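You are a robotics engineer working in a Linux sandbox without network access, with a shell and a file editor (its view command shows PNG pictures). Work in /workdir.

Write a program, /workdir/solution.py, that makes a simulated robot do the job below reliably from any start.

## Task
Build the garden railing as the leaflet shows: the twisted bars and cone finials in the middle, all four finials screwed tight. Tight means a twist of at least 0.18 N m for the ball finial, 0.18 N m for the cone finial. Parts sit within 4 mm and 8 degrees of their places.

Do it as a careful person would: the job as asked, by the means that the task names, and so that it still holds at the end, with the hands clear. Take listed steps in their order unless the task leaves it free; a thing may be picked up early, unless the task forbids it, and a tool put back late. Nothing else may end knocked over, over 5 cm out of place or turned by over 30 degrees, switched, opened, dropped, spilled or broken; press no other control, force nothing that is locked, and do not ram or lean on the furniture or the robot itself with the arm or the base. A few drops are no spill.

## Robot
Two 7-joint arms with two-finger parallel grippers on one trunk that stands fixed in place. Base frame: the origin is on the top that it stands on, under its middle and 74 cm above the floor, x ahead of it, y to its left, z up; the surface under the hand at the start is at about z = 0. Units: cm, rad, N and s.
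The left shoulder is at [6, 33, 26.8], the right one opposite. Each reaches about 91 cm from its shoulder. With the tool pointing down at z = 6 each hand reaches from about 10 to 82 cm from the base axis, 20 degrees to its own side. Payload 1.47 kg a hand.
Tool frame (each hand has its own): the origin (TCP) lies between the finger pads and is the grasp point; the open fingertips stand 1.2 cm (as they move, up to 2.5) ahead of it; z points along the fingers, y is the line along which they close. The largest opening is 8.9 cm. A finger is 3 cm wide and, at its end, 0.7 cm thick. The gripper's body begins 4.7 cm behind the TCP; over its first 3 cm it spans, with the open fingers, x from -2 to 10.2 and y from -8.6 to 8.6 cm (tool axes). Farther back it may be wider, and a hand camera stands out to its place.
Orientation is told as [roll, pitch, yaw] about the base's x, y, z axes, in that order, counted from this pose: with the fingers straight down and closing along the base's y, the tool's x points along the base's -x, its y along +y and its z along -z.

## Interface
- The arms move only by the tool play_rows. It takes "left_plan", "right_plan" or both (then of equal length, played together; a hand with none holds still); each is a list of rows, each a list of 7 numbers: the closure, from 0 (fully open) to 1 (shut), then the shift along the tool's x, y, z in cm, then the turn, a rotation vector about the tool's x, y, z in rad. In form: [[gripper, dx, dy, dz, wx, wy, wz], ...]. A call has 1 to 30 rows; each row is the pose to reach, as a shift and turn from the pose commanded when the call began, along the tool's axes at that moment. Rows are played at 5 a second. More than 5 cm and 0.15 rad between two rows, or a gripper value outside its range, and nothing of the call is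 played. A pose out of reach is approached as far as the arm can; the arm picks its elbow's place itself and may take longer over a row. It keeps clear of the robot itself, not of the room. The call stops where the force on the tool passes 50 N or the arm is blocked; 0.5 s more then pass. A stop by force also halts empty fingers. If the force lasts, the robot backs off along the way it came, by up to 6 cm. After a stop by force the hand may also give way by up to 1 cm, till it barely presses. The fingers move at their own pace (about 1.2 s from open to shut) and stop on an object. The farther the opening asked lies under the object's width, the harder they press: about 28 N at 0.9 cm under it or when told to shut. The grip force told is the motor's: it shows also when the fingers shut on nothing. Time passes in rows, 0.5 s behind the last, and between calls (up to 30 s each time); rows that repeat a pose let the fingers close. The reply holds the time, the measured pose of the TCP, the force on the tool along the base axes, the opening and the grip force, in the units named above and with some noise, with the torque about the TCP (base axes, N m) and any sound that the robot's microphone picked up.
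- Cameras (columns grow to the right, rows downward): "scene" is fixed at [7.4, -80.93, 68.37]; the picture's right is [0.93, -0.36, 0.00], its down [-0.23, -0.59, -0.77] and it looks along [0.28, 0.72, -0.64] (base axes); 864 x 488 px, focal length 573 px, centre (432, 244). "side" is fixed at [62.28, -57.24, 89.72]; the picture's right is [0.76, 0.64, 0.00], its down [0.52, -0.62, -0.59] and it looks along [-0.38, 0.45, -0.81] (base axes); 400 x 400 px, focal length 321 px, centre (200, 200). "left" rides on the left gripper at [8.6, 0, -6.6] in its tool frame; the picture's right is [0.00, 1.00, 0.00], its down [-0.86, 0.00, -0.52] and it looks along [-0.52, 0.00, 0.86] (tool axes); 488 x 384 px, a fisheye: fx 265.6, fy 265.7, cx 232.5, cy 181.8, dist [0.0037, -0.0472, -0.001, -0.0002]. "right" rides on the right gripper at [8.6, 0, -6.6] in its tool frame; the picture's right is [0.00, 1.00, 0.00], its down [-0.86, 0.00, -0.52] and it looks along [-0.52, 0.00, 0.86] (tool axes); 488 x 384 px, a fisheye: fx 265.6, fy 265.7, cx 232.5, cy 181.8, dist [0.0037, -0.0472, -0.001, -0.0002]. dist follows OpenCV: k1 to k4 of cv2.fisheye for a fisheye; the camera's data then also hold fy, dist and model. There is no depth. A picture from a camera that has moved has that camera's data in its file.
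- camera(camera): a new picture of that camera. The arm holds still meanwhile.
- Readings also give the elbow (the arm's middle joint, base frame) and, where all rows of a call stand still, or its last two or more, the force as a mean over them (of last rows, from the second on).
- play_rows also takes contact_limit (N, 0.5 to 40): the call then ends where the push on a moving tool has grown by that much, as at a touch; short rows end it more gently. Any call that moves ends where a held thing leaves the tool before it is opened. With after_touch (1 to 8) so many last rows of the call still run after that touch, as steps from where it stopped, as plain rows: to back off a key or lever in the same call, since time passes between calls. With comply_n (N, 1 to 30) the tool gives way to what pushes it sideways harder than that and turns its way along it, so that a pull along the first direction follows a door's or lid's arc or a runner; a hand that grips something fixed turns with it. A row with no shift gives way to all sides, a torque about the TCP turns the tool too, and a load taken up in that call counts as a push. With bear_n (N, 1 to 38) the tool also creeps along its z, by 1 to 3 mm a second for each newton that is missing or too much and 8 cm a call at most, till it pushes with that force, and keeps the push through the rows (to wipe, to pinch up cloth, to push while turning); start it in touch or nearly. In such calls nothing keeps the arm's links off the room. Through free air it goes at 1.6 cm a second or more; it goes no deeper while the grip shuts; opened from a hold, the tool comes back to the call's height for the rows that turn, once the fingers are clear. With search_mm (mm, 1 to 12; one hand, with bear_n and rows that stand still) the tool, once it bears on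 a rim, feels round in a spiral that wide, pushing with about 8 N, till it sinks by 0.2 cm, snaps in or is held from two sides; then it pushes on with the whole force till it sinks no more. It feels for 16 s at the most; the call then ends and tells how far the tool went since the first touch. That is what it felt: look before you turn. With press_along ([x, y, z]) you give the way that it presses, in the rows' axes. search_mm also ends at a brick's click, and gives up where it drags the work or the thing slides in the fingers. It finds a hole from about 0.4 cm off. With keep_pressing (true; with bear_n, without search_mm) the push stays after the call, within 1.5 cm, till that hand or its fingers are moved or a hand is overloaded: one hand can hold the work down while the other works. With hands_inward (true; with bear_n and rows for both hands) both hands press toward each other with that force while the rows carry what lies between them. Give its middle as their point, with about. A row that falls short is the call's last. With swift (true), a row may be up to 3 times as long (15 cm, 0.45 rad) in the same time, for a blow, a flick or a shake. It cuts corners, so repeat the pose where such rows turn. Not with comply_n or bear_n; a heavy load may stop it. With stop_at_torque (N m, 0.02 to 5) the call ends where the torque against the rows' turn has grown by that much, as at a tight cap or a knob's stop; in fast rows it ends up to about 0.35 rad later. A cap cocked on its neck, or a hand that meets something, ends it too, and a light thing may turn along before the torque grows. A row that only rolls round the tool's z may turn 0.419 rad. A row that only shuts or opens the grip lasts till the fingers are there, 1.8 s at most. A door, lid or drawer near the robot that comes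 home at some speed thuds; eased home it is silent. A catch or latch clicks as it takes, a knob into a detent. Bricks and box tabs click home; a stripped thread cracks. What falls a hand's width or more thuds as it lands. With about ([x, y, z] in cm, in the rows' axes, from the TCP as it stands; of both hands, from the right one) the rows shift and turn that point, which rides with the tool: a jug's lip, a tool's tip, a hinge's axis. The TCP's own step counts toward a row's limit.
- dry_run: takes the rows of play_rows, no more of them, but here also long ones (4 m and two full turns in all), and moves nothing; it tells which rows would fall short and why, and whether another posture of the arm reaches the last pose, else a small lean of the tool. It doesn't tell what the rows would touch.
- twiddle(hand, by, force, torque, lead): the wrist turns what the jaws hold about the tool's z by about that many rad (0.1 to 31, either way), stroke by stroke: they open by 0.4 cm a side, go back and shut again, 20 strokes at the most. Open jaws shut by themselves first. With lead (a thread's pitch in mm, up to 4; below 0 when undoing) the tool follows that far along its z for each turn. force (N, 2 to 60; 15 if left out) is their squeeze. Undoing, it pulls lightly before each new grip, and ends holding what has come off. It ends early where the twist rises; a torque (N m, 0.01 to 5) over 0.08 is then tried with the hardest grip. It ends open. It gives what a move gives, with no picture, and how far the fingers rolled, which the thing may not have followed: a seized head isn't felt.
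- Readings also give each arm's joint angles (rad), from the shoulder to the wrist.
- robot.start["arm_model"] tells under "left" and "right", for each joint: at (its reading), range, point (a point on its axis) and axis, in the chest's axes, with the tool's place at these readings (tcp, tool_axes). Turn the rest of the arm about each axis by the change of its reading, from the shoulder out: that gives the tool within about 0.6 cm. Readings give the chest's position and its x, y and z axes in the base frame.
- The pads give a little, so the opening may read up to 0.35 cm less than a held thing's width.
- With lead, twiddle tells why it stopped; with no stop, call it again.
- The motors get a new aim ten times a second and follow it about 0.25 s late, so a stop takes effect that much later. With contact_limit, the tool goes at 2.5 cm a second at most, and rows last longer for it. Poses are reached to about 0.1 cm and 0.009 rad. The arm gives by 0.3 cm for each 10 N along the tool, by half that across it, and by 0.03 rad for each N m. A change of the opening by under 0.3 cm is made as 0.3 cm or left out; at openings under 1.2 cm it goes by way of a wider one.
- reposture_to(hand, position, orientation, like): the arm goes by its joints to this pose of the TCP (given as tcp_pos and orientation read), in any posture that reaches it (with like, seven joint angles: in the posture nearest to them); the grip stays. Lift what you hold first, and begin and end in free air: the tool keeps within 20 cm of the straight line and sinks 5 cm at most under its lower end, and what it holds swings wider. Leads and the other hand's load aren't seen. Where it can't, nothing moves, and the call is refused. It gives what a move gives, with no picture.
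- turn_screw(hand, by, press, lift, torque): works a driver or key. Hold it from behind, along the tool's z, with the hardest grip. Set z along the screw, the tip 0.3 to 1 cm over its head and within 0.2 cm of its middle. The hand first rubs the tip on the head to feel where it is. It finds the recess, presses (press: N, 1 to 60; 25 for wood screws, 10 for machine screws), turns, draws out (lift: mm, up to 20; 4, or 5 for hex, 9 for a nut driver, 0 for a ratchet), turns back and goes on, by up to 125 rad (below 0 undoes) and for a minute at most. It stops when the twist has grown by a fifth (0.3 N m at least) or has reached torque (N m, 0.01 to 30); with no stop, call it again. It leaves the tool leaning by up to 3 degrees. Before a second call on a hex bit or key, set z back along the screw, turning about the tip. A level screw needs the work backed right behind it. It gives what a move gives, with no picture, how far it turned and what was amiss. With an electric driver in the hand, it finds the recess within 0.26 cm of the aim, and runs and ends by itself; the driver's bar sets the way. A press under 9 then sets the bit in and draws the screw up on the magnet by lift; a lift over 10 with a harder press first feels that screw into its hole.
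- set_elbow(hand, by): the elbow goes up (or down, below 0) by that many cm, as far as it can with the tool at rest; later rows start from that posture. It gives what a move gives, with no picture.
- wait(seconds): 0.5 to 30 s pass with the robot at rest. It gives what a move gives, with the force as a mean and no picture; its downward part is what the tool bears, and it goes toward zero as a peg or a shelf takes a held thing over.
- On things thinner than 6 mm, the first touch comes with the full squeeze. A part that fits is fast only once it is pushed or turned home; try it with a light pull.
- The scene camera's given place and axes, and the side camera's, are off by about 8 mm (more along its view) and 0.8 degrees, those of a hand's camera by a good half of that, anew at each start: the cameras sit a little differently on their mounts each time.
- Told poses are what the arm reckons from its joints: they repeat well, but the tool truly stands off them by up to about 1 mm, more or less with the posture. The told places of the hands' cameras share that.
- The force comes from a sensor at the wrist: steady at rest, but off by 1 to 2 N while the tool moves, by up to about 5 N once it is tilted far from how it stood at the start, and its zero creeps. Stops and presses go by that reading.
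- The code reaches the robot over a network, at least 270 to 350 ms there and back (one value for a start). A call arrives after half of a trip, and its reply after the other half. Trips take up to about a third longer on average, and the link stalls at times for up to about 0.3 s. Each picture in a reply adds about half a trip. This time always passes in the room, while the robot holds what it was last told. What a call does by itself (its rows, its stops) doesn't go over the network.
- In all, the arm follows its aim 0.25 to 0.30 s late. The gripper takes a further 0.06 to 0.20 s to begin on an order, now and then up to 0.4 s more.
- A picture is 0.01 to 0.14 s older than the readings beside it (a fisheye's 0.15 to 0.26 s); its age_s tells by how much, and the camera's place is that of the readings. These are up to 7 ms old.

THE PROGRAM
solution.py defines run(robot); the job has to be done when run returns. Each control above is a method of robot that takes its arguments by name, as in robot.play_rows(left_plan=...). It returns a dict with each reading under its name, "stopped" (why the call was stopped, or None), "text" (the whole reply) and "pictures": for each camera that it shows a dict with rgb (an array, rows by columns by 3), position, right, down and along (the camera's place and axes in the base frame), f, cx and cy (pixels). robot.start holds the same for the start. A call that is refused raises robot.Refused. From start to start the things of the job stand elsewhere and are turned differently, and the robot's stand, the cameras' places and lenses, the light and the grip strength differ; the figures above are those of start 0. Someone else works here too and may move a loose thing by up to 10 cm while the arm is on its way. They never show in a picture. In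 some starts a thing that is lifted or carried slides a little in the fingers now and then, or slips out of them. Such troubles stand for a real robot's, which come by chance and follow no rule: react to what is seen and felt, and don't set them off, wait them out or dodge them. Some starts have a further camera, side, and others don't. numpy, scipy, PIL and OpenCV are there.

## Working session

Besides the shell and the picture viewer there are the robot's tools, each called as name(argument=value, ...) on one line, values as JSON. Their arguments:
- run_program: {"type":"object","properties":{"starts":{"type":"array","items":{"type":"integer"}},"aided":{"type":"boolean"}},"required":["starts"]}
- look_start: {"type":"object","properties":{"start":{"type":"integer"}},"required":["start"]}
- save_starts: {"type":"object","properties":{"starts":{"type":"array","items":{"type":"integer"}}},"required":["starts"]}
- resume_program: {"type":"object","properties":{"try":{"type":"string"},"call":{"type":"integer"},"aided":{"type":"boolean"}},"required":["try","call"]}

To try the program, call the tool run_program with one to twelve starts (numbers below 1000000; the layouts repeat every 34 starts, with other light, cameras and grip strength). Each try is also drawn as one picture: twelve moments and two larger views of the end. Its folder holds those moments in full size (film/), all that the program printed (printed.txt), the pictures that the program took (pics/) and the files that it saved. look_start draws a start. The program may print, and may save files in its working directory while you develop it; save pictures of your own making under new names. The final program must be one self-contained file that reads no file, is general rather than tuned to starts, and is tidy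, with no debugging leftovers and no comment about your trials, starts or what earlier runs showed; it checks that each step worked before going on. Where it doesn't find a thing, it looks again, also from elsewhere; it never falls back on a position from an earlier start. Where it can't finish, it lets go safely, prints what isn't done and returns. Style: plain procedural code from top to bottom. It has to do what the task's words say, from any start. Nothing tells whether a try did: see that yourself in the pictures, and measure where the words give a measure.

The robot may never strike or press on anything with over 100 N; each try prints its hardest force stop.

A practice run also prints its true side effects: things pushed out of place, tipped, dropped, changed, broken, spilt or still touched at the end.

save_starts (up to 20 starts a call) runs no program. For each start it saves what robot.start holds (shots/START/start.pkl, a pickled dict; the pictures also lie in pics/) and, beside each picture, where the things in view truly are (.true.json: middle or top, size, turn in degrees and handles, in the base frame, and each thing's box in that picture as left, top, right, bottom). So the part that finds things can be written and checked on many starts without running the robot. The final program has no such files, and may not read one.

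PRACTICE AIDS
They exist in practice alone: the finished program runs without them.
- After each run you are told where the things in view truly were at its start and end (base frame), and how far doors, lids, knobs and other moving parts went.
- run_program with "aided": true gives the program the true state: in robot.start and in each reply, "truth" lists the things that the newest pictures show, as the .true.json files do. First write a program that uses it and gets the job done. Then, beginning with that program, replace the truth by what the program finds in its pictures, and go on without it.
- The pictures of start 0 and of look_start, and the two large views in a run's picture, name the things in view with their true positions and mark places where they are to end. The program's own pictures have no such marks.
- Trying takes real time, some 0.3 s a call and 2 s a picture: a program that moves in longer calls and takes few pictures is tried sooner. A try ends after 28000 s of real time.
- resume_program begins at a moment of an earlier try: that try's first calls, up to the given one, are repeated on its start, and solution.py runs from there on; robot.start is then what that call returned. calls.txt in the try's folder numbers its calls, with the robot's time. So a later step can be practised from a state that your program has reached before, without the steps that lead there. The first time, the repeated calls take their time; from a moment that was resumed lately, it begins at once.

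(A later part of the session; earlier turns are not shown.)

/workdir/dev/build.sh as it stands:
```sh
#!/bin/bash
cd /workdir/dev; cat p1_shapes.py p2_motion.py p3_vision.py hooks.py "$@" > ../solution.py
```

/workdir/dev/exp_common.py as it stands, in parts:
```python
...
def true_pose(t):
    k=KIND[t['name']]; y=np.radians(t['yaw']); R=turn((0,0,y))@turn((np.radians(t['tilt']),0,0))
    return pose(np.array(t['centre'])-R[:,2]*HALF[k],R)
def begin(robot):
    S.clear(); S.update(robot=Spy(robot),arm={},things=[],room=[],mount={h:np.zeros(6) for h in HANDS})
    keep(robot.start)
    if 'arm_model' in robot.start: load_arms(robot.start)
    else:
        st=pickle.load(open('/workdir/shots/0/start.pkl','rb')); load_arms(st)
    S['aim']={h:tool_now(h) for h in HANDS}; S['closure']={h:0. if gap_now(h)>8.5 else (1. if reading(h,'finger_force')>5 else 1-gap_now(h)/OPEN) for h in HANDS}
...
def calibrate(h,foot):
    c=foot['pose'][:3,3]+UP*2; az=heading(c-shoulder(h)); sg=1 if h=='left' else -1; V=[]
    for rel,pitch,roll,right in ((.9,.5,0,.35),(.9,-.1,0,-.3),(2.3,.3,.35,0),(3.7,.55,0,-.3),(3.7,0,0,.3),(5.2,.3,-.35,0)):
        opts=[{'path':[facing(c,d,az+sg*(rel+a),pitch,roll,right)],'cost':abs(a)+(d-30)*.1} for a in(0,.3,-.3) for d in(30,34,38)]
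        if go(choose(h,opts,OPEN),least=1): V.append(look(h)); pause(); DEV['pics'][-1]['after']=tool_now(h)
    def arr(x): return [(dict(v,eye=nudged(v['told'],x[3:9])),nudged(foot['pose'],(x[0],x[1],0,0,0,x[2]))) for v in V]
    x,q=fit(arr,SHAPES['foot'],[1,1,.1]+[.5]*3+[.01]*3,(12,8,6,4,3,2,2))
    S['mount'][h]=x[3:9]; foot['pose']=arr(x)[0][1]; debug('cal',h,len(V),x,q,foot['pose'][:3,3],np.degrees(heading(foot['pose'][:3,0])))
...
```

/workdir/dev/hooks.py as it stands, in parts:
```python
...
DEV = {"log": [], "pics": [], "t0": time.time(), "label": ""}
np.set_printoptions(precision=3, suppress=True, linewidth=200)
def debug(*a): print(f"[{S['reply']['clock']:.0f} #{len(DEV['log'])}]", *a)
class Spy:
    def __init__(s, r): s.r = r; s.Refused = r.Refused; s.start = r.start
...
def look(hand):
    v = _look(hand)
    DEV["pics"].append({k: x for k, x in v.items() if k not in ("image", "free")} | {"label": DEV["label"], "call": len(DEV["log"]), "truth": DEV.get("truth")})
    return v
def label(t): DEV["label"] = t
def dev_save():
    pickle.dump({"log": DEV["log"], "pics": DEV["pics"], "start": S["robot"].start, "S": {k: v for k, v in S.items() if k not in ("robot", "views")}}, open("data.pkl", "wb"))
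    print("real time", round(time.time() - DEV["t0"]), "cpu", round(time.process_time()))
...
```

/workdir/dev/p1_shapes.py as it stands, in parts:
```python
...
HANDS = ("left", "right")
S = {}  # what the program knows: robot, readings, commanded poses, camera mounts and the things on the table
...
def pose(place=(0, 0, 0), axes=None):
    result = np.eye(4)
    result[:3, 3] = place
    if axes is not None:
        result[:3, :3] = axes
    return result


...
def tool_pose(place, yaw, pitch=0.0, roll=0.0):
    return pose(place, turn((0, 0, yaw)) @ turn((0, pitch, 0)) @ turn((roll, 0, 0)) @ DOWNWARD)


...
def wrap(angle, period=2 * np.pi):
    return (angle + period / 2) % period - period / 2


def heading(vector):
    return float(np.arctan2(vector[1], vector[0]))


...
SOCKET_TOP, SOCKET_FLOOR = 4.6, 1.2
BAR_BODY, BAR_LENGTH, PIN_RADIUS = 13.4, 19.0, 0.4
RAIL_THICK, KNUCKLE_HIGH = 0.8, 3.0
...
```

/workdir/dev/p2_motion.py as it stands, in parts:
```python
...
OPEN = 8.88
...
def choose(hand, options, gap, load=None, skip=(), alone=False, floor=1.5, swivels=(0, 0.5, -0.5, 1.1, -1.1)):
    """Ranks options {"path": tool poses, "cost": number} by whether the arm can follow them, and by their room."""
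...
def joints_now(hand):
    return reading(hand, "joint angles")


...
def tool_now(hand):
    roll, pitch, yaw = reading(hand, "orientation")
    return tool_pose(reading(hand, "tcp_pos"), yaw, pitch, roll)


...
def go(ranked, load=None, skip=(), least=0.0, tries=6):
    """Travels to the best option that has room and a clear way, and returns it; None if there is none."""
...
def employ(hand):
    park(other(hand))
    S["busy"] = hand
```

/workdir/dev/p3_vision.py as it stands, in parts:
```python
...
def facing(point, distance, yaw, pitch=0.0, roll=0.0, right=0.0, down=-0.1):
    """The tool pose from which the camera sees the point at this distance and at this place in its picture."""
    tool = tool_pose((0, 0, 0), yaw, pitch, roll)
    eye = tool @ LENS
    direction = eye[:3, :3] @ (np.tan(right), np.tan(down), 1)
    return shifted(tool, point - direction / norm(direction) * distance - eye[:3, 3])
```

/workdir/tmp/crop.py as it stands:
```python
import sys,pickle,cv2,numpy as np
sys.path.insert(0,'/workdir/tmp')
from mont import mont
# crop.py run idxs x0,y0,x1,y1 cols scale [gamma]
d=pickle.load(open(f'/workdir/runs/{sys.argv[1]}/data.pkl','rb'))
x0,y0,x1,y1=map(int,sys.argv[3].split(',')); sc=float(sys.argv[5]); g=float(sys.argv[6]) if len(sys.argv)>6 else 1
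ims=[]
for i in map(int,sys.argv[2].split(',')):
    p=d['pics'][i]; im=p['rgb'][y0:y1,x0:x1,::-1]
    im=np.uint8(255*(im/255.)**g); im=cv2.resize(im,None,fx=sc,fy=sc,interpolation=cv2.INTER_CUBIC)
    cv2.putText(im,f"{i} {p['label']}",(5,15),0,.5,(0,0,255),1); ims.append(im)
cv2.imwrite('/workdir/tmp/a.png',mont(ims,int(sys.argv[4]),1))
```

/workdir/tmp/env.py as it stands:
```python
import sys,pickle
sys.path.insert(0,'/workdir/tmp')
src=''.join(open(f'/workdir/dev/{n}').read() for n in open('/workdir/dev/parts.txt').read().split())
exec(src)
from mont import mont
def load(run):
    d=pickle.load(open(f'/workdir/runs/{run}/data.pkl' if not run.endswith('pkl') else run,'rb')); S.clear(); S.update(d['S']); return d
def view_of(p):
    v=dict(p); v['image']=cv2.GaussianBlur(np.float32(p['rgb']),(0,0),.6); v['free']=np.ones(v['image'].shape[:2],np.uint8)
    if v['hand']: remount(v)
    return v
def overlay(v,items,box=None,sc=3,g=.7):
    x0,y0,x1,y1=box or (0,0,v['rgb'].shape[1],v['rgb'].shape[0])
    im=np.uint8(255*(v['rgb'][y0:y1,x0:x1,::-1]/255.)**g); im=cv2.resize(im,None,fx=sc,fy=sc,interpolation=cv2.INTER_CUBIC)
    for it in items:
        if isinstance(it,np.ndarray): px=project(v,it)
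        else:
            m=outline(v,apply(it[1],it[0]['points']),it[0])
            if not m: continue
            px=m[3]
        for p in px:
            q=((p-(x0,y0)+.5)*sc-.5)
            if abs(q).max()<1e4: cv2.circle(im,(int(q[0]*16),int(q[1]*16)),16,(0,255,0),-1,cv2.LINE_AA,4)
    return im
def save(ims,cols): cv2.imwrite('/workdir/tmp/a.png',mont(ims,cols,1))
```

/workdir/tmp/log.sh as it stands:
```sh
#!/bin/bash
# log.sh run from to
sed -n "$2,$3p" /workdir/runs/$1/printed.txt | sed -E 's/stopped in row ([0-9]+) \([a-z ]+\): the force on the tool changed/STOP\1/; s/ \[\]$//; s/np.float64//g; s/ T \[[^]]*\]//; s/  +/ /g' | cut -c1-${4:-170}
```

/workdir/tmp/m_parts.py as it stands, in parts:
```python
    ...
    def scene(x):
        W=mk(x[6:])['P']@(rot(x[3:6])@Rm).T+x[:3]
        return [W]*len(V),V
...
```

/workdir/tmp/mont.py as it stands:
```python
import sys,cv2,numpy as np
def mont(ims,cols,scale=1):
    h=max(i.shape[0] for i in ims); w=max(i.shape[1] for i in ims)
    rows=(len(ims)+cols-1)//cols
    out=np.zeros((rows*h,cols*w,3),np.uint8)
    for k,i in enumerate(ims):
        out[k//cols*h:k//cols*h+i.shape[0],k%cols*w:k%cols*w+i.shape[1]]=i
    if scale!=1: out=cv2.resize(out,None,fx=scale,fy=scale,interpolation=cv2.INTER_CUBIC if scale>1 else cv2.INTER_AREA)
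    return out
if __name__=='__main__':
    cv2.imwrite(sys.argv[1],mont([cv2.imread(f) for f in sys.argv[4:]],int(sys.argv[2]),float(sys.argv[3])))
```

```bash
cd /workdir && tmp/log.sh 010_start0 1 110 200; python3 tmp/crop.py 010_start0 38,39,40,41,42,43,44,45 0,0,488,384 4 0.9 0.7
```

```text
[29 #19] cal right 6 [ 0.005 -0.017 0.005 0.169 -0.348 -0.026 -0.001 0.003 0.006] 0.9190056134723336 [28.194 1.216 0. ] -175.71107449629253
[60 #38] cal left 6 [ 0.023 0.102 0.002 0.3 0.389 -0.62 0.006 0.008 0.003] 0.901984126984127 [28.178 1.113 0. ] -175.58945365255337
[60 #38] PLAN twisted -4.0 [('left', (7.4))]
[69 #43] refit twisted [0.018 0.004 0. ] 0.88
[71 #45] refit twisted [ 0.07 0.215 -0. ] 0.94
[76 #47] grip [41.73, 31.2, 16.91] [-0.004, -0.012, 1.566] F [0.2, -0.1, 0.3] gap 0.79 27.2 
[94 #58] held twisted [-0.051 -0.024 0.175 -0.005 0.032 -0.118] 0.65
[94 #58] held twisted [-0.017 -0.026 0. -0.005 0.022 -0.123] 0.66
[94 #58] seat [0.005 0.025 0. ] 0.99
[99 #61] over [-0.112 -0.074]
[102 #63] in 0.24 [32.06, 1.36, 20.94] [-0.023, -0.019, -1.372] F [-4.6, -1.2, 1.2] gap 1.0 27.8 STOP7 
[119 #65] search 0.24 [31.86, 1.23, 20.94] [-0.025, -0.023, -1.388] F [-4.1, -1.5, 2.1] gap 0.96 27.8 ['the left tool went since the first touch: [-0.21, -0.12, 0.01]']
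[119 #65] at [ 0.193 -0.806]
[128 #73] held twisted [-0.197 0.014 -0.004 -0.007 -0.011 -0.246] 0.27
[128 #73] held twisted [-0.212 0.008 -0. -0.008 -0.008 -0.292] 0.28
[128 #73] seat [-0.004 -0.022 0. ] 0.94
[133 #76] over [ 0.157 -0.581]
[136 #78] in 0.50 [32.07, 1.07, 21.2] [-0.018, -0.01, -1.075] F [-3.3, -1.3, -1.1] gap 0.89 27.7 STOP4 
[150 #80] search -2.12 [32.24, 1.2, 18.44] [0.15, -0.051, -1.091] F [0.0, 0.1, -1.4] gap 0.79 28.3 stopped in row 3 (left hand): it sank and bears again, or is ['the left tool went since the first tou
[150 #80] at [-0.342 2.205]
[151 #81] down 1.26 [32.23, 1.14, 18.42] [0.15, -0.05, -1.089] F [-0.1, -0.1, -1.5] gap 0.79 27.5 STOP3 
[155 #84] PLAN twisted 4.0 [('left', (7.1))]
[162 #89] refit twisted [-0.004 0.073 0. ] 0.79
[164 #91] refit twisted [-0.053 0.035 0. ] 0.86
[168 #93] grip [41.84, 41.16, 16.89] [0.002, 0.005, -1.588] F [0.4, 0.0, 0.3] gap 0.79 27.9 
[184 #104] held twisted [-0.322 -0.014 0.12 0.003 -0.022 -0.052] 0.88
[184 #104] held twisted [-0.121 -0.028 0.001 0.004 -0.011 -0.072] 0.86
[184 #104] seat [-0.005 -0.011 -0. ] 0.9
[188 #107] over [-0.032 0.022]
[193 #109] in -0.91 [24.17, 0.94, 19.8] [-0.002, 0.014, 1.721] F [0.3, 0.1, -1.1] gap 0.79 27.8 
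[197 #110] down 0.09 [24.2, 0.9, 17.4] [-0.002, 0.014, 1.721] F [0.3, 0.0, -0.3] gap 0.79 27.8 STOP12
[200 #113] PLAN plain -12.0 [('left', (7.1))]
[206 #118] refit plain [ 0.012 -0.159 0.001] 0.89
[208 #120] refit plain [ 0.065 -0.065 0.001] 0.79
[213 #122] grip [41.67, 26.37, 16.88] [0.002, 0.026, 1.555] F [0.1, 0.1, 0.4] gap 0.79 28.5 
[228 #133] held plain [ 0.03 -0.009 0.021 0. -0.023 0.008] 0.95
[228 #133] held plain [ 0.081 0. -0.001 0.001 -0.022 0.062] 0.94
[228 #133] seat [ 0.007 0.012 -0. ] 0.94
[233 #136] over [-0.005 -0.055]
[237 #138] in -0.18 [40.15, 2.15, 20.53] [-0.004, 0.023, -1.553] F [0.9, 0.2, -1.2] gap 0.79 27.7 STOP12
[243 #140] search -3.42 [40.21, 2.12, 17.29] [-0.005, 0.038, -1.548] F [0.0, -0.1, -1.0] gap 0.79 28.0 stopped in row 3 (left hand): it sank and bears again, or is ['the left tool went since the first
[243 #140] at [-0.23 0.028]
[245 #141] down -0.00 [40.25, 2.06, 17.31] [-0.005, 0.038, -1.548] F [-0.1, 0.0, -1.1] gap 0.79 27.4 STOP2 
[248 #144] PLAN plain 12.0 [('left', (7.1))]
[255 #149] refit plain [-0.011 0.084 0. ] 0.82
[257 #151] refit plain [0.038 0.071 0.001] 0.93
[262 #153] grip [41.72, 35.92, 16.93] [0.002, 0.026, -1.592] F [0.2, 0.1, 0.6] gap 0.79 28.2 
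[275 #164] held plain [-0.14 -0.008 0. 0.001 0.029 -0.038] 0.91
[275 #164] held plain [ 0.057 -0.018 0. 0. -0.009 0.024] 0.8
[275 #164] seat [-0.016 -0.06 -0. ] 0.82
[280 #167] over [-0.147 -0.064]
[283 #169] in 0.25 [16.37, 0.0, 20.96] [-0.012, 0.01, 1.634] F [5.0, 1.2, -0.7] gap 1.03 28.0 STOP9 
[301 #171] search 0.27 [16.18, 0.23, 20.98] [0.007, 0.019, 1.6] F [4.3, 0.3, 3.2] gap 1.12 28.2 ['the left tool went since the first touch: [-0.06, 0.21, 0.03]']
[301 #171] at [-0.041 0.147]
[310 #179] held plain [-0.285 0.036 0.044 0.001 0.029 -0.055] 0.65
[310 #179] held plain [-0.232 0.042 0. 0.001 0.031 -0.045] 0.64
[310 #179] seat [ 0.001 -0.012 -0. ] 0.88
[315 #182] over [-0.077 -0.02 ]
[320 #184] in -0.87 [16.23, 0.35, 19.84] [-0.007, -0.018, 1.679] F [-0.1, 0.1, -1.2] gap 0.79 28.4 
[322 #185] down 1.39 [16.29, 0.26, 18.7] [-0.005, -0.023, 1.677] F [0.7, 0.1, -1.6] gap 0.79 27.4 STOP8 
[326 #188] PLAN straight 0.0 [('left', (6.8)), ('right', (6.3))]
[334 #193] refit straight [-0.028 -0.157 0. ] 0.61
[336 #195] refit straight [ 0.011 -0.101 0. ] 0.54
[341 #197] grip [38.35, -28.63, 3.44] [-0.002, 0.002, -1.59] F [0.4, -0.2, 0.4] gap 2.4 27.6 
[356 #208] held straight [-0.149 0.034 0.17 0. 0. 0.001] 0.55
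[356 #208] held straight [-0.034 0.032 0.002 -0.002 -0.01 -0.003] 0.42
[356 #208] seat [-0.002 0.056 -0. ] 0.57
[356 #208] pin [-0.036 0.007 -0. ] 0.27
[360 #211] over [0.009 0.02 ]
[365 #213] in -0.91 [28.1, 1.21, 21.58] [0.002, 0.009, -3.063] F [0.0, -0.2, -3.7] gap 2.4 28.0 
[370 #214] down 0.08 [28.13, 1.16, 16.97] [0.004, 0.003, -3.063] F [-0.1, -0.1, -2.8] gap 2.4 27.9 STOP21
[374 #217] PLAN knuckle -12.0 [('left', (6.1)), ('right', (4.6))]
[380 #222] refit knuckle [-0.033 -0.026 -0. ] 0.91
[382 #224] refit knuckle [-0.015 -0.008 -0. ] 0.86
[387 #226] grip [22.86, -14.63, 3.05] [-0.004, 0.0, 1.883] F [0.0, -0.1, 0.8] gap 2.64 27.8 
[402 #237] held knuckle [ 0.19 0.033 -0.094 0.001 0.025 -0. ] 0.8
[402 #237] held knuckle [ 0.109 0.032 0. 0.003 0. -0. ] 0.66
[402 #237] seat [-0.012 -0.015 0. ] 0.66
[402 #237] pin [ 0.008 -0.006 -0.006] 0.69
[407 #240] over [ 0.03 -0. ]
[412 #242] in -0.92 [40.23, 2.09, 22.36] [-0.003, -0.002, -3.067] F [-0.2, -0.1, -0.5] gap 2.64 28.1 
[417 #243] down 0.07 [40.29, 2.04, 18.55] [-0.003, -0.002, -3.067] F [-0.5, 0.4, 0.8] gap 2.64 27.7 STOP18
[420 #246] PLAN knuckle -4.0 [('left', (6.0)), ('right', (4.5))]
[427 #251] refit knuckle [ 0.02 -0.059 -0. ] 0.96
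[429 #253] refit knuckle [ 0.028 0.026 -0. ] 0.9
[433 #255] grip [17.16, -10.9, 3.1] [0.002, -0.002, 1.693] F [0.2, 0.2, 0.3] gap 2.64 27.8 
[448 #266] held knuckle [ 0.195 0.029 -0.149 -0. 0.04 0. ] 0.76
[448 #266] held knuckle [ 0.087 0.022 -0.001 -0. 0.001 -0. ] 0.73
[448 #266] seat [-0.002 0.046 0. ] 0.72
[448 #266] pin [0.104 0.017 0.002] 0.26
[452 #269] over [0.039 0.014]
[457 #271] in -0.86 [32.26, 1.43, 22.42] [0.002, 0.0, -3.067] F [0.0, -0.3, -0.4] gap 2.64 28.0 
[462 #272] down 0.12 [32.32, 1.35, 18.6] [0.002, 0.0, -3.067] F [-0.3, 0.0, 0.6] gap 2.64 28.1 STOP18
[465 #275] PLAN knuckle 4.0 [('left', (5.8))]
[467 #277] refused it found no way there; nothing moved
[467 #277] option failed [ 11.6 -16.2 11.08] 1.3869297027587892
[472 #281] refit knuckle [-0.019 0.063 -0. ] 0.96
[474 #283] refit knuckle [-0.016 -0.065 -0. ] 0.83
[479 #285] grip [11.58, -16.2, 3.1] [0.002, 0.003, 1.553] F [-0.3, 0.1, 0.6] gap 2.64 27.5 
[490 #294] held knuckle [ 0.327 0.029 -0.2 0.001 0.048 -0. ] 0.85
[490 #294] seat [-0.008 0.014 0. ] 0.7
[490 #294] pin [ 0.039 -0.009 0.003] 0.65
[495 #297] over [ 0.047 -0.012]
[500 #299] in -0.87 [24.6, 0.92, 22.59] [0.002, -0.049, -3.067] F [-0.5, -0.1, -0.4] gap 2.64 28.0 
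[504 #300] down -0.02 [24.56, 0.86, 18.64] [0.002, -0.047, -3.067] F [-0.5, 0.0, 0.9] gap 2.64 28.0 STOP18
[507 #303] PLAN knuckle 12.0 [('right', (4.6))]
[517 #309] refit knuckle [ 0.017 0.042 -0. ] 0.77
[519 #311] refit knuckle [ 0.015 0.02 -0. ] 0.84
[524 #313] grip [25.42, -42.87, 3.08] [0.0, 0.002, 2.075] F [-0.3, -0.5, 0.4] gap 2.64 27.6 
[540 #324] held knuckle [-0.038 0.046 0.033 0.002 0.015 -0. ] 0.83
```

View /workdir/tmp/a.png

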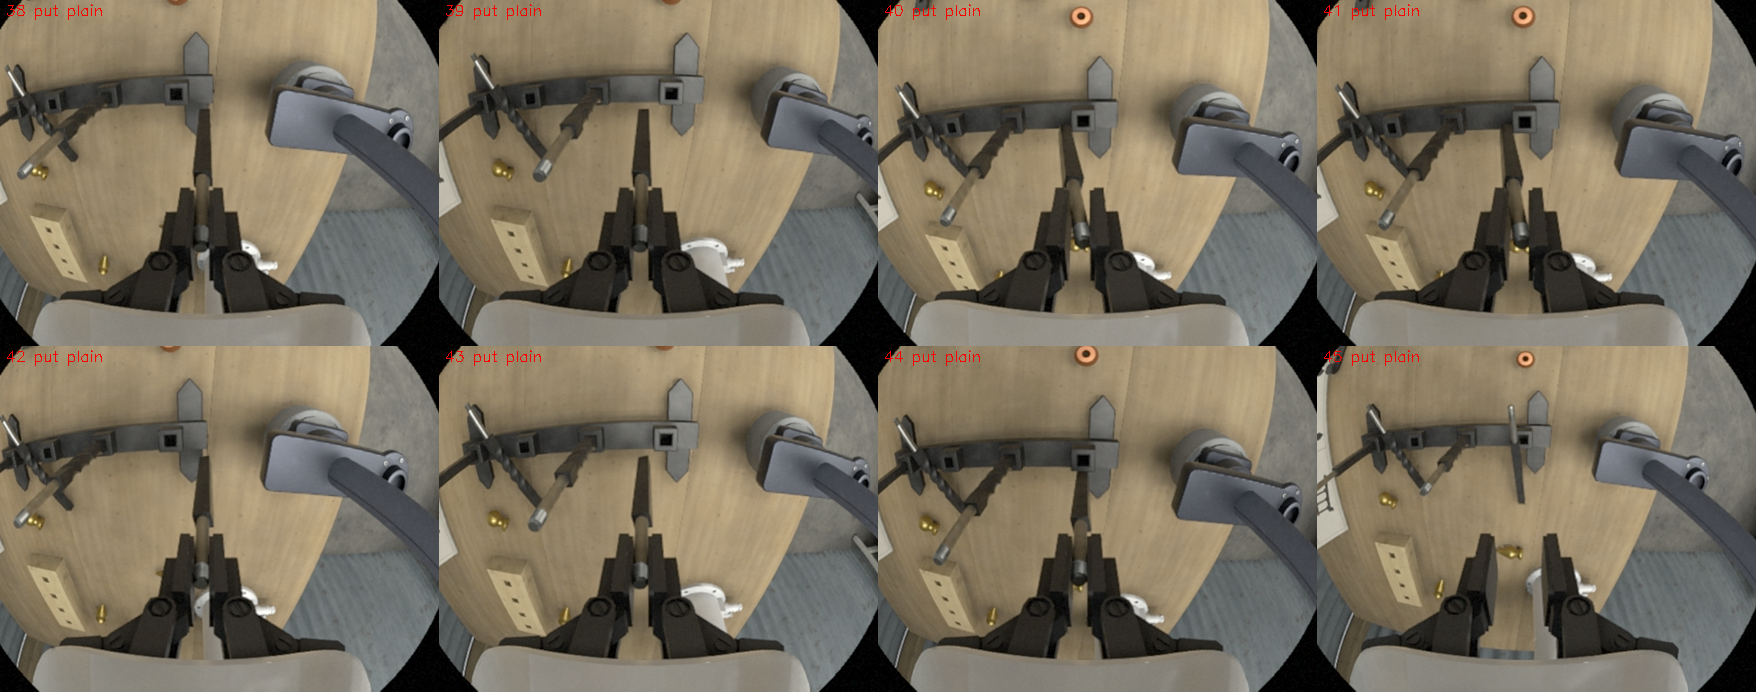

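```bash
cd /workdir && python3 -c "
import pickle
d=pickle.load(open('runs/010_start0/data.pkl','rb'))
print([(i,p['label']) for i,p in enumerate(d['pics'])][12:48])
"; python3 tmp/crop.py 010_start0 14,15,24,25,30,31,38,39 170,60,290,300 8 1.9 0.6
```

```text
[(12, 'take twisted'), (13, 'take twisted'), (14, 'put twisted'), (15, 'put twisted'), (16, 'put twisted'), (17, 'put twisted'), (18, 'put twisted'), (19, 'put twisted'), (20, 'put twisted'), (21, 'put twisted'), (22, 'put twisted'), (23, 'take twisted'), (24, 'take twisted'), (25, 'put twisted'), (26, 'put twisted'), (27, 'put twisted'), (28, 'put twisted'), (29, 'take plain'), (30, 'take plain'), (31, 'put plain'), (32, 'put plain'), (33, 'put plain'), (34, 'put plain'), (35, 'put plain'), (36, 'take plain'), (37, 'take plain'), (38, 'put plain'), (39, 'put plain'), (40, 'put plain'), (41, 'put plain'), (42, 'put plain'), (43, 'put plain'), (44, 'put plain'), (45, 'put plain'), (46, 'take straight'), (47, 'take straight')]
```

View /workdir/tmp/a.png

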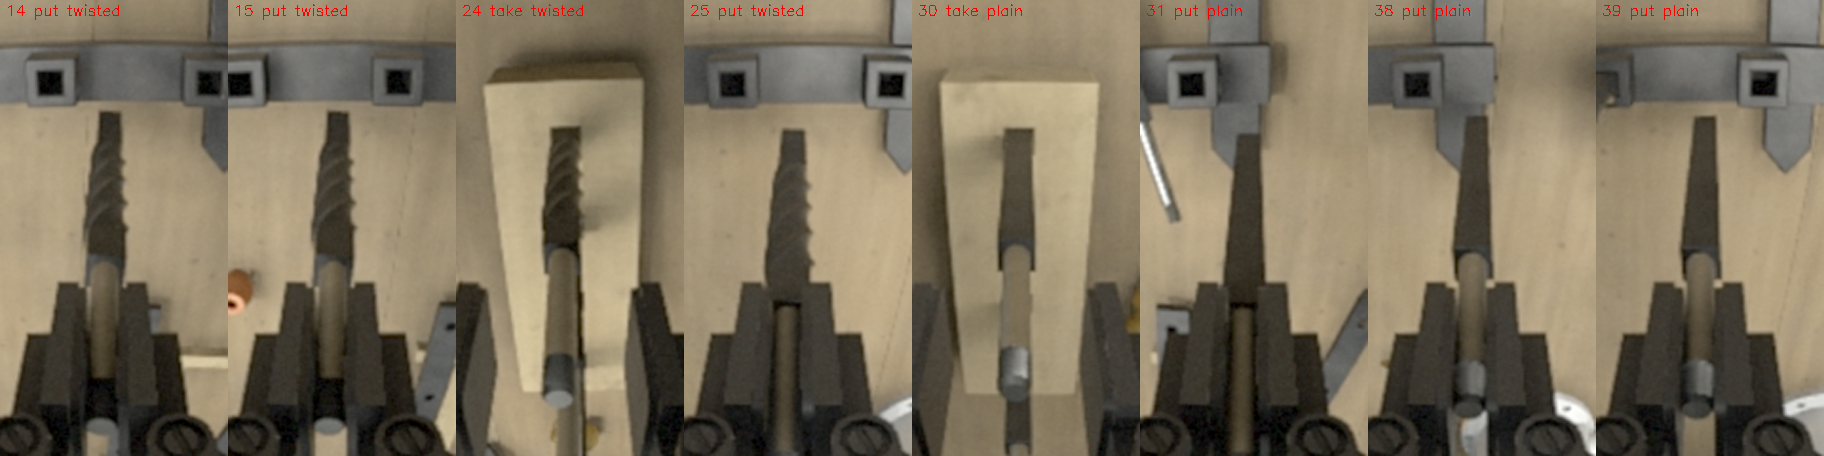

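```bash
cd /workdir && python3 -c "
import pickle,numpy as np,collections
np.set_printoptions(precision=1,suppress=True,linewidth=200)
T=pickle.load(open('data/truth.pkl','rb'))
G=collections.defaultdict(list)
for s,tr in T.items():
    for t in tr: G[t['name']].append((s,*t['centre'],t['tilt']))
for k,v in G.items():
    v=np.array(v); w=v[v[:,0]!=17]; print(k,len(v),w[:,1:].min(0),w[:,1:].max(0),'| 17:',v[v[:,0]==17][:,1:3].ravel())
print(T[0][0])
for s in range(34):
    st=pickle.load(open(f'shots/{s}/start.pkl','rb')); print(s,st['left_tcp_pos'],st['right_tcp_pos'],st['chest position'],list(st['pictures'])) if s%4==1 else 0
"
python3 - <<'E'
import sys,cv2
sys.path.insert(0,'/workdir/tmp')
from mont import mont
import glob
ims=[]
for s in (1,2,3,5,6,8,9,12,17,21,25,26,27,28,31,33):
    f=sorted(glob.glob(f'/workdir/shots/{s}/pics/*scene.png'))[0]; im=cv2.imread(f); cv2.putText(im,str(s),(10,40),0,1.2,(0,0,255),2); ims.append(im)
cv2.imwrite('/workdir/tmp/a.png',mont(ims,4,.55))
E
```

```text
foot rail 34 [ 19.6 -27.    2.3   0. ] [37.4 24.1  2.3  0. ] | 17: [42.  15.6]
plain bar 68 [34.2 -6.4 10.3  0. ] [49.6 49.9 10.3  0. ] | 17: [ 75.2 -15.9  65.5 -13.6]
copper knuckle 136 [  1.6 -69.1   1.5   0. ] [61.9  7.8  1.5  0. ] | 17: [ 36.6 -20.6   6.7 -13.7  18.4   7.5   8.9   0.6]
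twisted bar 68 [32.  -1.5 10.3  0. ] [48.8 54.8 10.3  4. ] | 17: [ 80.1 -17.   70.4 -14.8]
straight rail 34 [ 26.8 -47.8   1.6   0. ] [46.2  5.6  1.6  0. ] | 17: [24.  -8.2]
scrolled rail 34 [ 18.2 -66.5   1.6   0. ] [52.5 11.6  2.8 40. ] | 17: [ 6.7 16.6]
ball finial 68 [ 10.9 -13.5   1.2   0. ] [45.5 49.   2.  87. ] | 17: [51.5 -9.7 75.   3.4]
cone finial 68 [ 5.6 -1.2  1.2  0. ] [ 38.4  53.7   2.8 101. ] | 17: [75.2 14.8 57.2 -1.5]
bar block 20 [34.6  1.   2.   0. ] [45.1 33.7  2.   0. ] | 17: []
railing leaflet 5 [ 58.6 -16.5  13.3   0. ] [65.5 12.  13.3  0. ] | 17: [ 41.5 -36.6]
rail rest 9 [ 34.9 -43.2   0.6   0. ] [49.4  5.6  0.6  0. ] | 17: []
{'name': 'foot rail', 'centre': [28.2, 1.2, 2.3], 'size': [32.0, 13.6, 4.6], 'yaw': -176.0, 'tilt': 0, 'foot_top_z': [0.0, 4.6], 'box': [189, 170, 280, 230]}
1 [44.73, 11.88, 25.09] [41.57, -20.33, 26.08] [-0.01, 0.0, 26.81] ['scene', 'right', 'left', 'side']
5 [42.99, 17.12, 30.27] [41.02, -21.39, 25.57] [-0.01, -0.01, 26.81] ['scene', 'right', 'left', 'side']
9 [43.03, 16.98, 27.99] [44.4, -12.98, 26.83] [-0.0, -0.02, 26.8] ['scene', 'right', 'left', 'side']
13 [37.01, 12.71, 31.02] [34.76, -18.02, 33.59] [0.02, 0.02, 26.79] ['scene', 'right', 'left', 'side']
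17 [44.33, 22.66, 27.89] [44.71, -12.01, 28.6] [-0.01, -0.01, 26.81] ['scene', 'right', 'left', 'side']
21 [39.04, 2.9, 29.5] [27.62, -66.7, 28.88] [-0.03, -0.0, 26.8] ['scene', 'right', 'left', 'side']
25 [36.26, 45.35, 31.05] [46.05, 4.63, 25.22] [0.01, -0.0, 26.79] ['scene', 'right', 'left', 'side']
29 [38.44, 7.48, 30.96] [43.86, -24.89, 31.49] [-0.01, 0.01, 26.82] ['scene', 'right', 'left', 'side']
33 [51.56, 9.24, 27.18] [37.27, -27.4, 32.73] [0.02, -0.01, 26.8] ['scene', 'right', 'left', 'side']
```

View /workdir/tmp/a.png

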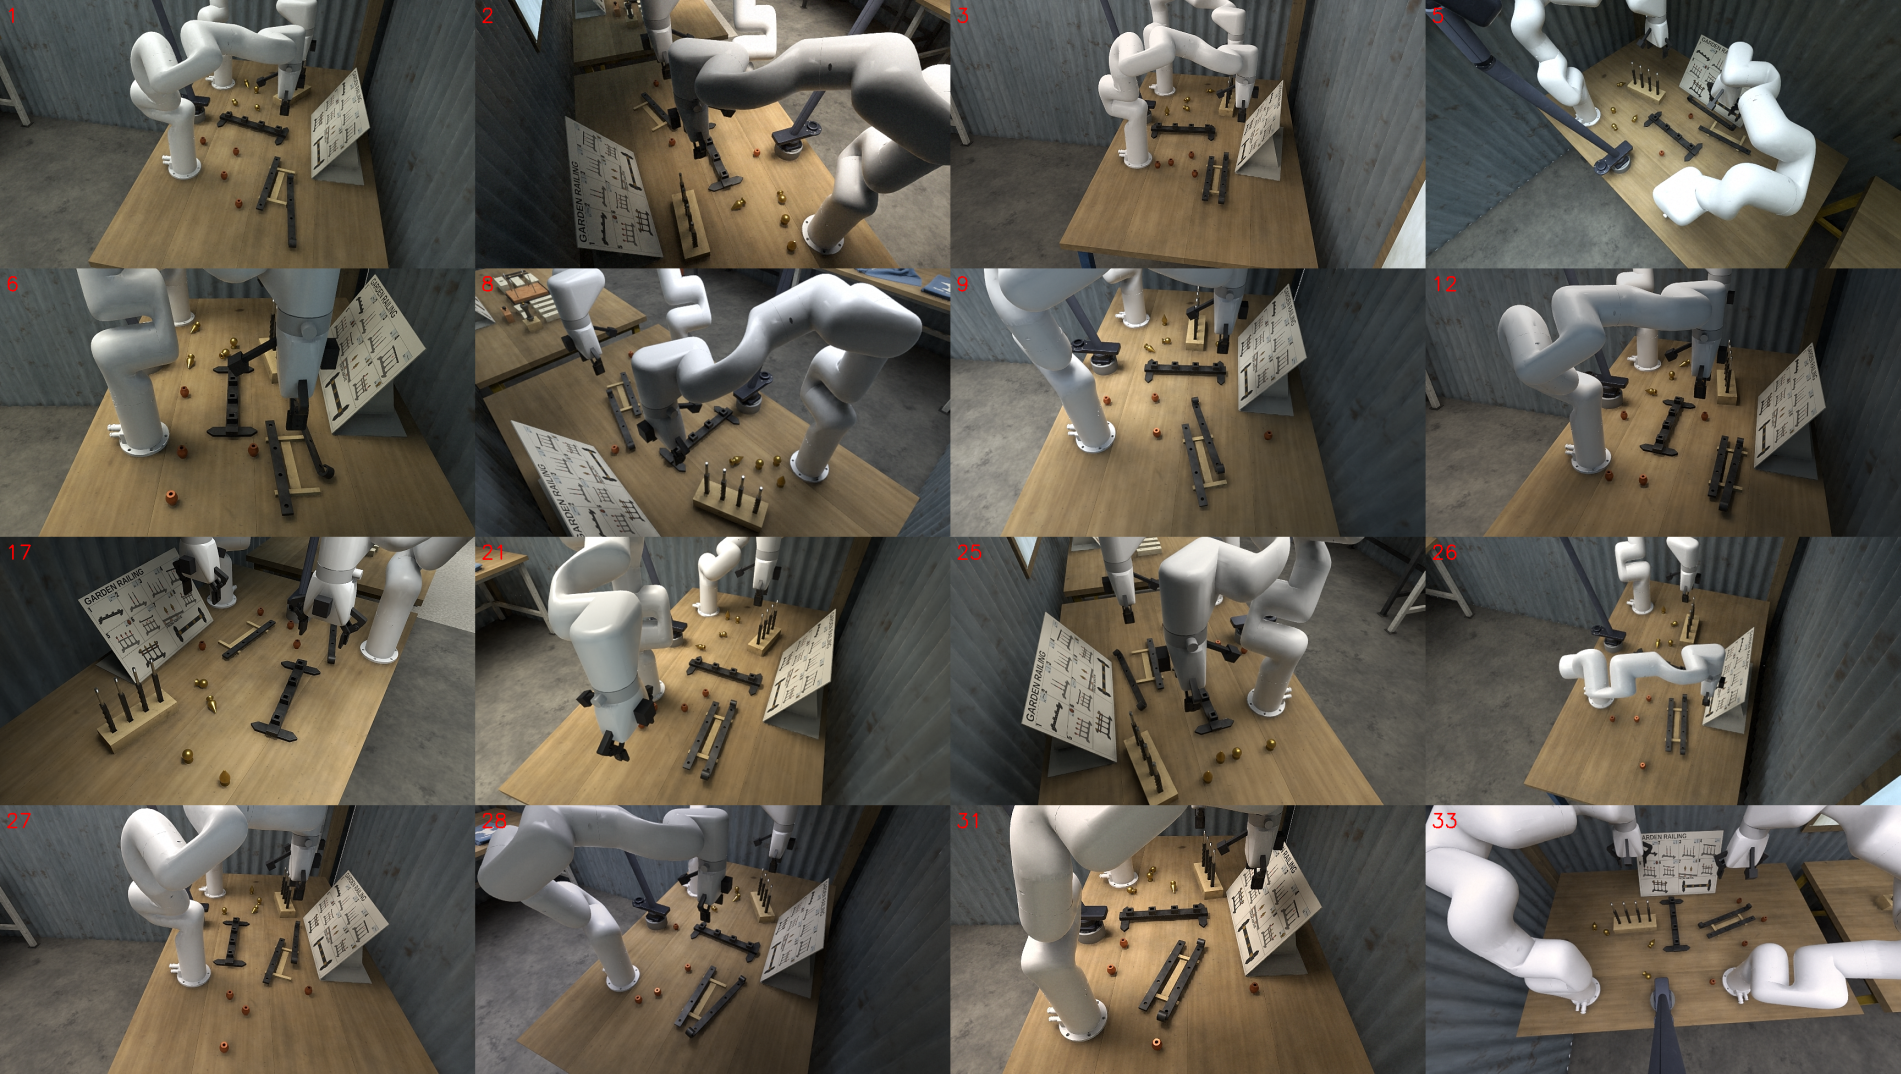

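```bash
cd /workdir && df -h . | tail -1; du -sh runs; ls runs/010_start0 runs/010_start0/pics | head -20; ls runs/010_start0/pics | wc -l; python3 -c "
import pickle
d=pickle.load(open('runs/010_start0/data.pkl','rb')); print(len(d['pics']))"; tmp/log.sh 010_start0 111 200 150 | grep -E "held|PLAN|STUCK|real|stand|bad"; for r in 31 32; do tmp/log.sh 010_start$r 1 400 110| grep -E "held|real|STUCK" | awk 'NR%2==1' | head -24; done
```

```text
/dev/vda        252G  2.0G   80G   3% /
396M	runs
runs/010_start0:
calls.txt
data.pkl
film
film.png
pics
printed.txt
solution.py

runs/010_start0/pics:
000_left.json
000_left.png
000_right.json
000_right.png
000_scene.json
000_scene.png
000_side.json
000_side.png
003_right.json
003_right.png
252
122
[540 #324] held knuckle [ 0.02 0.042 0. -0.001 0.001 -0. ] 0.78
[558 #333] PLAN scrolled 0.0 [('right', (6.6))]
[591 #354] held scrolled [-0.094 0.038 0.12 0. 0.001 -0.005] 0.45
[591 #354] held scrolled [-0.008 0.028 0.004 0.002 -0.006 -0.009] 0.38
[649 #388] stand -0.11 [43.41, 55.26, 2.46] [-0.007, 1.122, -0.532] F [-0.3, -0.4, 0.3] gap 2.68 27.5 STOP14
[690 #414] stand 0.16 [57.24, 37.39, 2.73] [0.0, 1.122, 2.095] F [0.0, -0.2, 0.5] gap 2.68 28.0 STOP12
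[695 #419] PLAN cone -4.0 [('left', (6.9))]
[729 #441] held cone [-0.178 -0.039 0.144 -0.003 -0.017 0. ] 0.88
[729 #441] held cone [-0.028 -0.038 0.003 -0.001 0.002 -0. ] 0.78
[1020 #464] PLAN cone 4.0 [('left', (6.9))]
[1052 #485] held cone [-0.233 0.007 0.244 -0.001 -0.018 0. ] 0.84
[1250 #508] STUCK no plan stand
real time 1602 cpu 19
[103 #66] held twisted [-0.424 0.093 0.227 -0.003 -0.047 0.044] 0.87
[200 #126] held plain [ 0.095 0.065 0.135 -0. -0.022 -0.082] 0.95
[245 #155] held plain [ 0.017 0.077 0.017 -0. -0.007 -0.021] 0.95
[294 #184] held straight [-0.148 0.019 0.128 -0.007 0.003 -0.003] 0.0
[359 #216] held knuckle [ 0.107 -0.074 0.005 0.003 0.018 -0. ] 0.9
[394 #254] STUCK attempts
[93 #64] held twisted [-0.024 -0.029 -0.169 -0.003 -0.024 0.076] 0.8
[144 #95] held twisted [-0.284 0.022 0.257 -0.002 -0.027 -0.019] 0.87
[188 #124] held plain [ 0.022 0.076 -0.001 -0.001 -0.01 -0.128] 0.94
[243 #155] held plain [ 0.048 0.092 -0.001 -0.002 -0.011 0.077] 0.95
[291 #186] held straight [ 0.11 0.058 0.008 -0.001 -0.005 -0.001] 0.93
[335 #215] held knuckle [ 0.175 0.147 0.001 -0.004 0.002 -0. ] 0.9
[382 #245] held knuckle [ 0.176 0.056 0.004 -0. 0.001 0. ] 0.73
real time 548 cpu 12
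```

```bash
cd /workdir && python3 -c "
import pickle
d=pickle.load(open('runs/010_start0/data.pkl','rb'))
for i in list(range(45,56))+list(range(151,161)):
    r=d['log'][i]; print(i,r['call'],r.get('clock'),r.get('left_tcp_pos'),r.get('left_contact_force'),r.get('left_finger_gap'),r.get('left_finger_force'),[l for l in r['text'].split('\n') if not l.startswith(('clock','left','right','chest'))][:2] if r['call']!='dry_run' else '')
print([(p['call'],p['hand']) for p in d['pics'][:4]])
"; head -8 runs/010_start0/calls.txt | cut -c1-150; ls runs/010_start0/pics | sed -n 9,16p; cat runs/010_start0/pics/003_right.json
```

```text
45 play_rows 74.0 [41.73, 31.2, 16.89] [0.3, 0.0, 0.2] 3.4 0.2 []
46 play_rows 75.8 [41.73, 31.2, 16.91] [0.2, -0.1, 0.3] 0.79 27.2 []
47 play_rows 78.0 [41.68, 31.25, 21.91] [0.1, -0.1, -1.9] 0.79 27.9 []
48 play_rows 80.0 [41.7, 31.15, 39.94] [-0.4, -0.4, -1.7] 0.79 28.0 []
49 reposture_to 85.6 [35.33, -0.9, 39.98] [0.0, -0.1, -1.3] 0.79 27.7 []
50 play_rows 87.5 [35.35, -0.83, 22.04] [-0.1, 0.0, -1.3] 0.79 27.9 []
51 dry_run None None None None None 
52 play_rows 89.0 [35.34, -0.79, 22.03] [0.1, 0.0, -1.4] 0.79 28.2 []
53 wait 90.4 [35.34, -0.79, 22.03] [0.1, 0.0, -1.3] 0.79 27.7 []
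54 camera None None None None None ['taken']
55 play_rows 92.5 [29.36, -1.25, 21.98] [0.4, -0.2, -1.5] 0.79 28.1 []
151 play_rows 260.2 [41.73, 35.92, 16.93] [0.0, 0.1, 0.5] 3.4 0.1 []
152 play_rows 261.9 [41.72, 35.92, 16.93] [0.2, 0.1, 0.6] 0.79 28.2 []
153 play_rows 263.9 [41.71, 35.84, 21.92] [0.3, 0.1, -1.7] 0.79 27.9 []
154 play_rows 265.1 [41.68, 35.83, 24.0] [0.3, 0.1, -1.6] 0.79 28.1 []
155 reposture_to 268.0 [12.98, 2.4, 23.97] [0.1, 0.1, -1.3] 0.79 28.0 []
156 play_rows 269.1 [13.03, 2.38, 22.02] [0.1, 0.3, -1.5] 0.79 27.4 []
157 dry_run None None None None None 
158 play_rows 270.6 [13.03, 2.4, 22.02] [0.1, 0.2, -1.4] 0.79 27.8 []
159 wait 271.9 [13.03, 2.4, 22.02] [0.1, 0.2, -1.4] 0.79 28.1 []
160 camera None None None None None ['taken']
[(3, 'right'), (6, 'right'), (9, 'right'), (12, 'right')]
1 1.7 s reposture_to
2 3.5 s reposture_to
3 3.9 s camera
4 5.4 s wait
5 7.5 s reposture_to
6 8.0 s camera
7 9.6 s wait
8 12.2 s reposture_to
003_right.json
003_right.png
007_right.json
007_right.png
011_right.json
011_right.png
015_right.json
015_right.png
{"position": [30.72, -8.85, 30.07], "right": [-0.096, 0.9954, -0.001], "down": [0.9944, 0.096, 0.0436], "along": [0.0436, 0.0032, -0.999], "f": 265.6, "cx": 232.5, "cy": 181.8, "fy": 265.7, "dist": [0.0037, -0.0472, -0.001, -0.0002], "model": "fisheye", "age_s": 0.202}
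```

```bash
cd /workdir && python3 - <<'E'
import re
p='dev/hooks.py'; s=open(p).read()
s=s.replace('''if k not in ("image", "free")} | {"label"''','''if k not in ("image", "free", "rgb", "classes")} | {"joints": {h: joints_now(h) for h in HANDS}, "mount": S["mount"][hand].copy(), "label"''')
s=s.replace('''"start": S["robot"].start,''','''"start": {k: v for k, v in S["robot"].start.items() if k != "pictures"},''')
s=s.replace('''def debug(*a): print(f"[{S['reply']['clock']:.0f} #{len(DEV['log'])}]", *a)''','''def debug(*a):
    with open("log.txt", "a") as f: print(f"[{S['reply']['clock']:.0f} p{len(DEV['pics'])}]", *a, file=f)''')
open(p,'w').write(s)
p='tmp/env.py'; s=open(p).read()
s=s.replace('''S.clear(); S.update(d['S']); return d''','''S.clear(); S.update(d['S'])
    import glob
    files=[f for f in sorted(glob.glob(f'/workdir/runs/{run}/pics/*.png'),key=lambda f:int(f.split('/')[-1].split('_')[0])) if not f.split('/')[-1].startswith('000')]
    for p,f in zip(d['pics'],files): p['file']=f
    return d
def rgb_of(p): return p['rgb'] if 'rgb' in p else cv2.imread(p['file'])[:,:,::-1].copy()''')
s=s.replace('''v=dict(p); v['image']=cv2.GaussianBlur(np.float32(p['rgb'])''','''v=dict(p,rgb=rgb_of(p)); v['image']=cv2.GaussianBlur(np.float32(v['rgb'])''')
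open(p,'w').write(s)
p='dev/p1_shapes.py'; s=open(p).read()
s=s.replace('BAR_BODY, BAR_LENGTH, PIN_RADIUS = 13.4','BAR_BODY, BAR_LENGTH, PIN_RADIUS = 13.5')
open(p,'w').write(s)
E
cat > dev/e6.py <<'E'
OVERVIEW = [(26, 6, 0.0), (50, 18, 0.6), (34, 22, 1.57), (46, 10, 3.14)]
def fence(far, right, left):
    return [(pose((far + 50, 0, 50)), (50, 300, 100), 0), (pose((0, left + 50, 50)), (300, 50, 100), 0), (pose((0, right - 50, 50)), (300, 50, 100), 0)]
def run(robot):
    begin(robot); S.update(busy=None)
    T=robot.start['truth']
    tl,trr=tool_now('left')[:3,3],tool_now('right')[:3,3]
    slab=(pose((70,0,0)),(49,200,27),0)
    S['room']=[slab]+fence(max(68,tl[0]+14,trr[0]+14),min(-47,trr[1]-14),max(47,tl[1]+14))
    try:
        for hand,side in (('left',1),('right',-1)):
            employ(hand); label('over')
            for x,y,yaw in OVERVIEW:
                opts=[{'path':[tool_pose((x,side*y,42),side*(yaw+a),0.1)],'cost':abs(a)} for a in (0,.3,-.3)]
                if go(choose(hand,opts,OPEN),least=.5): look(hand)
                else: debug('no view',hand,x,y)
        import sys
        TR=pickle.load(open('/workdir/data/truth.pkl','rb'))
        f=[t for t in T+DEV['truth'] if t['name']=='foot rail']
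        allt={}
        for p in DEV['pics']:
            for t in p['truth'] or []: allt[t['name'],tuple(np.round(t['centre']))]=t
        T=list(allt.values()); S['foot']={'kind':'foot','pose':true_pose([t for t in T if t['name']=='foot rail'][0])}
        C=np.array([t['centre'] for t in T])
        S['room']=[slab]+fence(max(68,C[:,0].max()+8),min(-47,C[:,1].min()-10),max(47,C[:,1].max()+6))
        for hand in ('right','left'):
            employ(hand); label('cal'); calibrate(hand,S['foot'])
        label('grid')
        for hand,ys in (('left',(40,14)),('right',(-12,-38,-64))):
            employ(hand)
            for k,y in enumerate(ys):
                for x in (14,38,62)[::1-2*(k%2)]:
                    opts=[{'path':[facing(np.array([x,y,0.]),d,a,p,down=-.2)],'cost':.1*(d-38)+abs(p-.2)*2+.2*abs(wrap(a-heading(-S['aim'][hand][:2,0])))} for a in np.arange(8)*np.pi/4 for d in (40,46,54) for p in (.2,-.15)]
                    if go(choose(hand,opts,OPEN,swivels=(0,)),least=.8,tries=3): look(hand)
                    else: debug('no view',hand,x,y)
    except Stuck as e: debug('STUCK',e)
    finally: dev_save()
E
sed -i 's/V.append(look(h)); pause(); DEV\[.pics.\]\[-1\]\[.after.\]=tool_now(h)/V.append(look(h))/' dev/exp_common.py
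dev/build.sh p5_steps.py exp_common.py e6.py; python3 -c "import solution"
```

```text
(no output)
```

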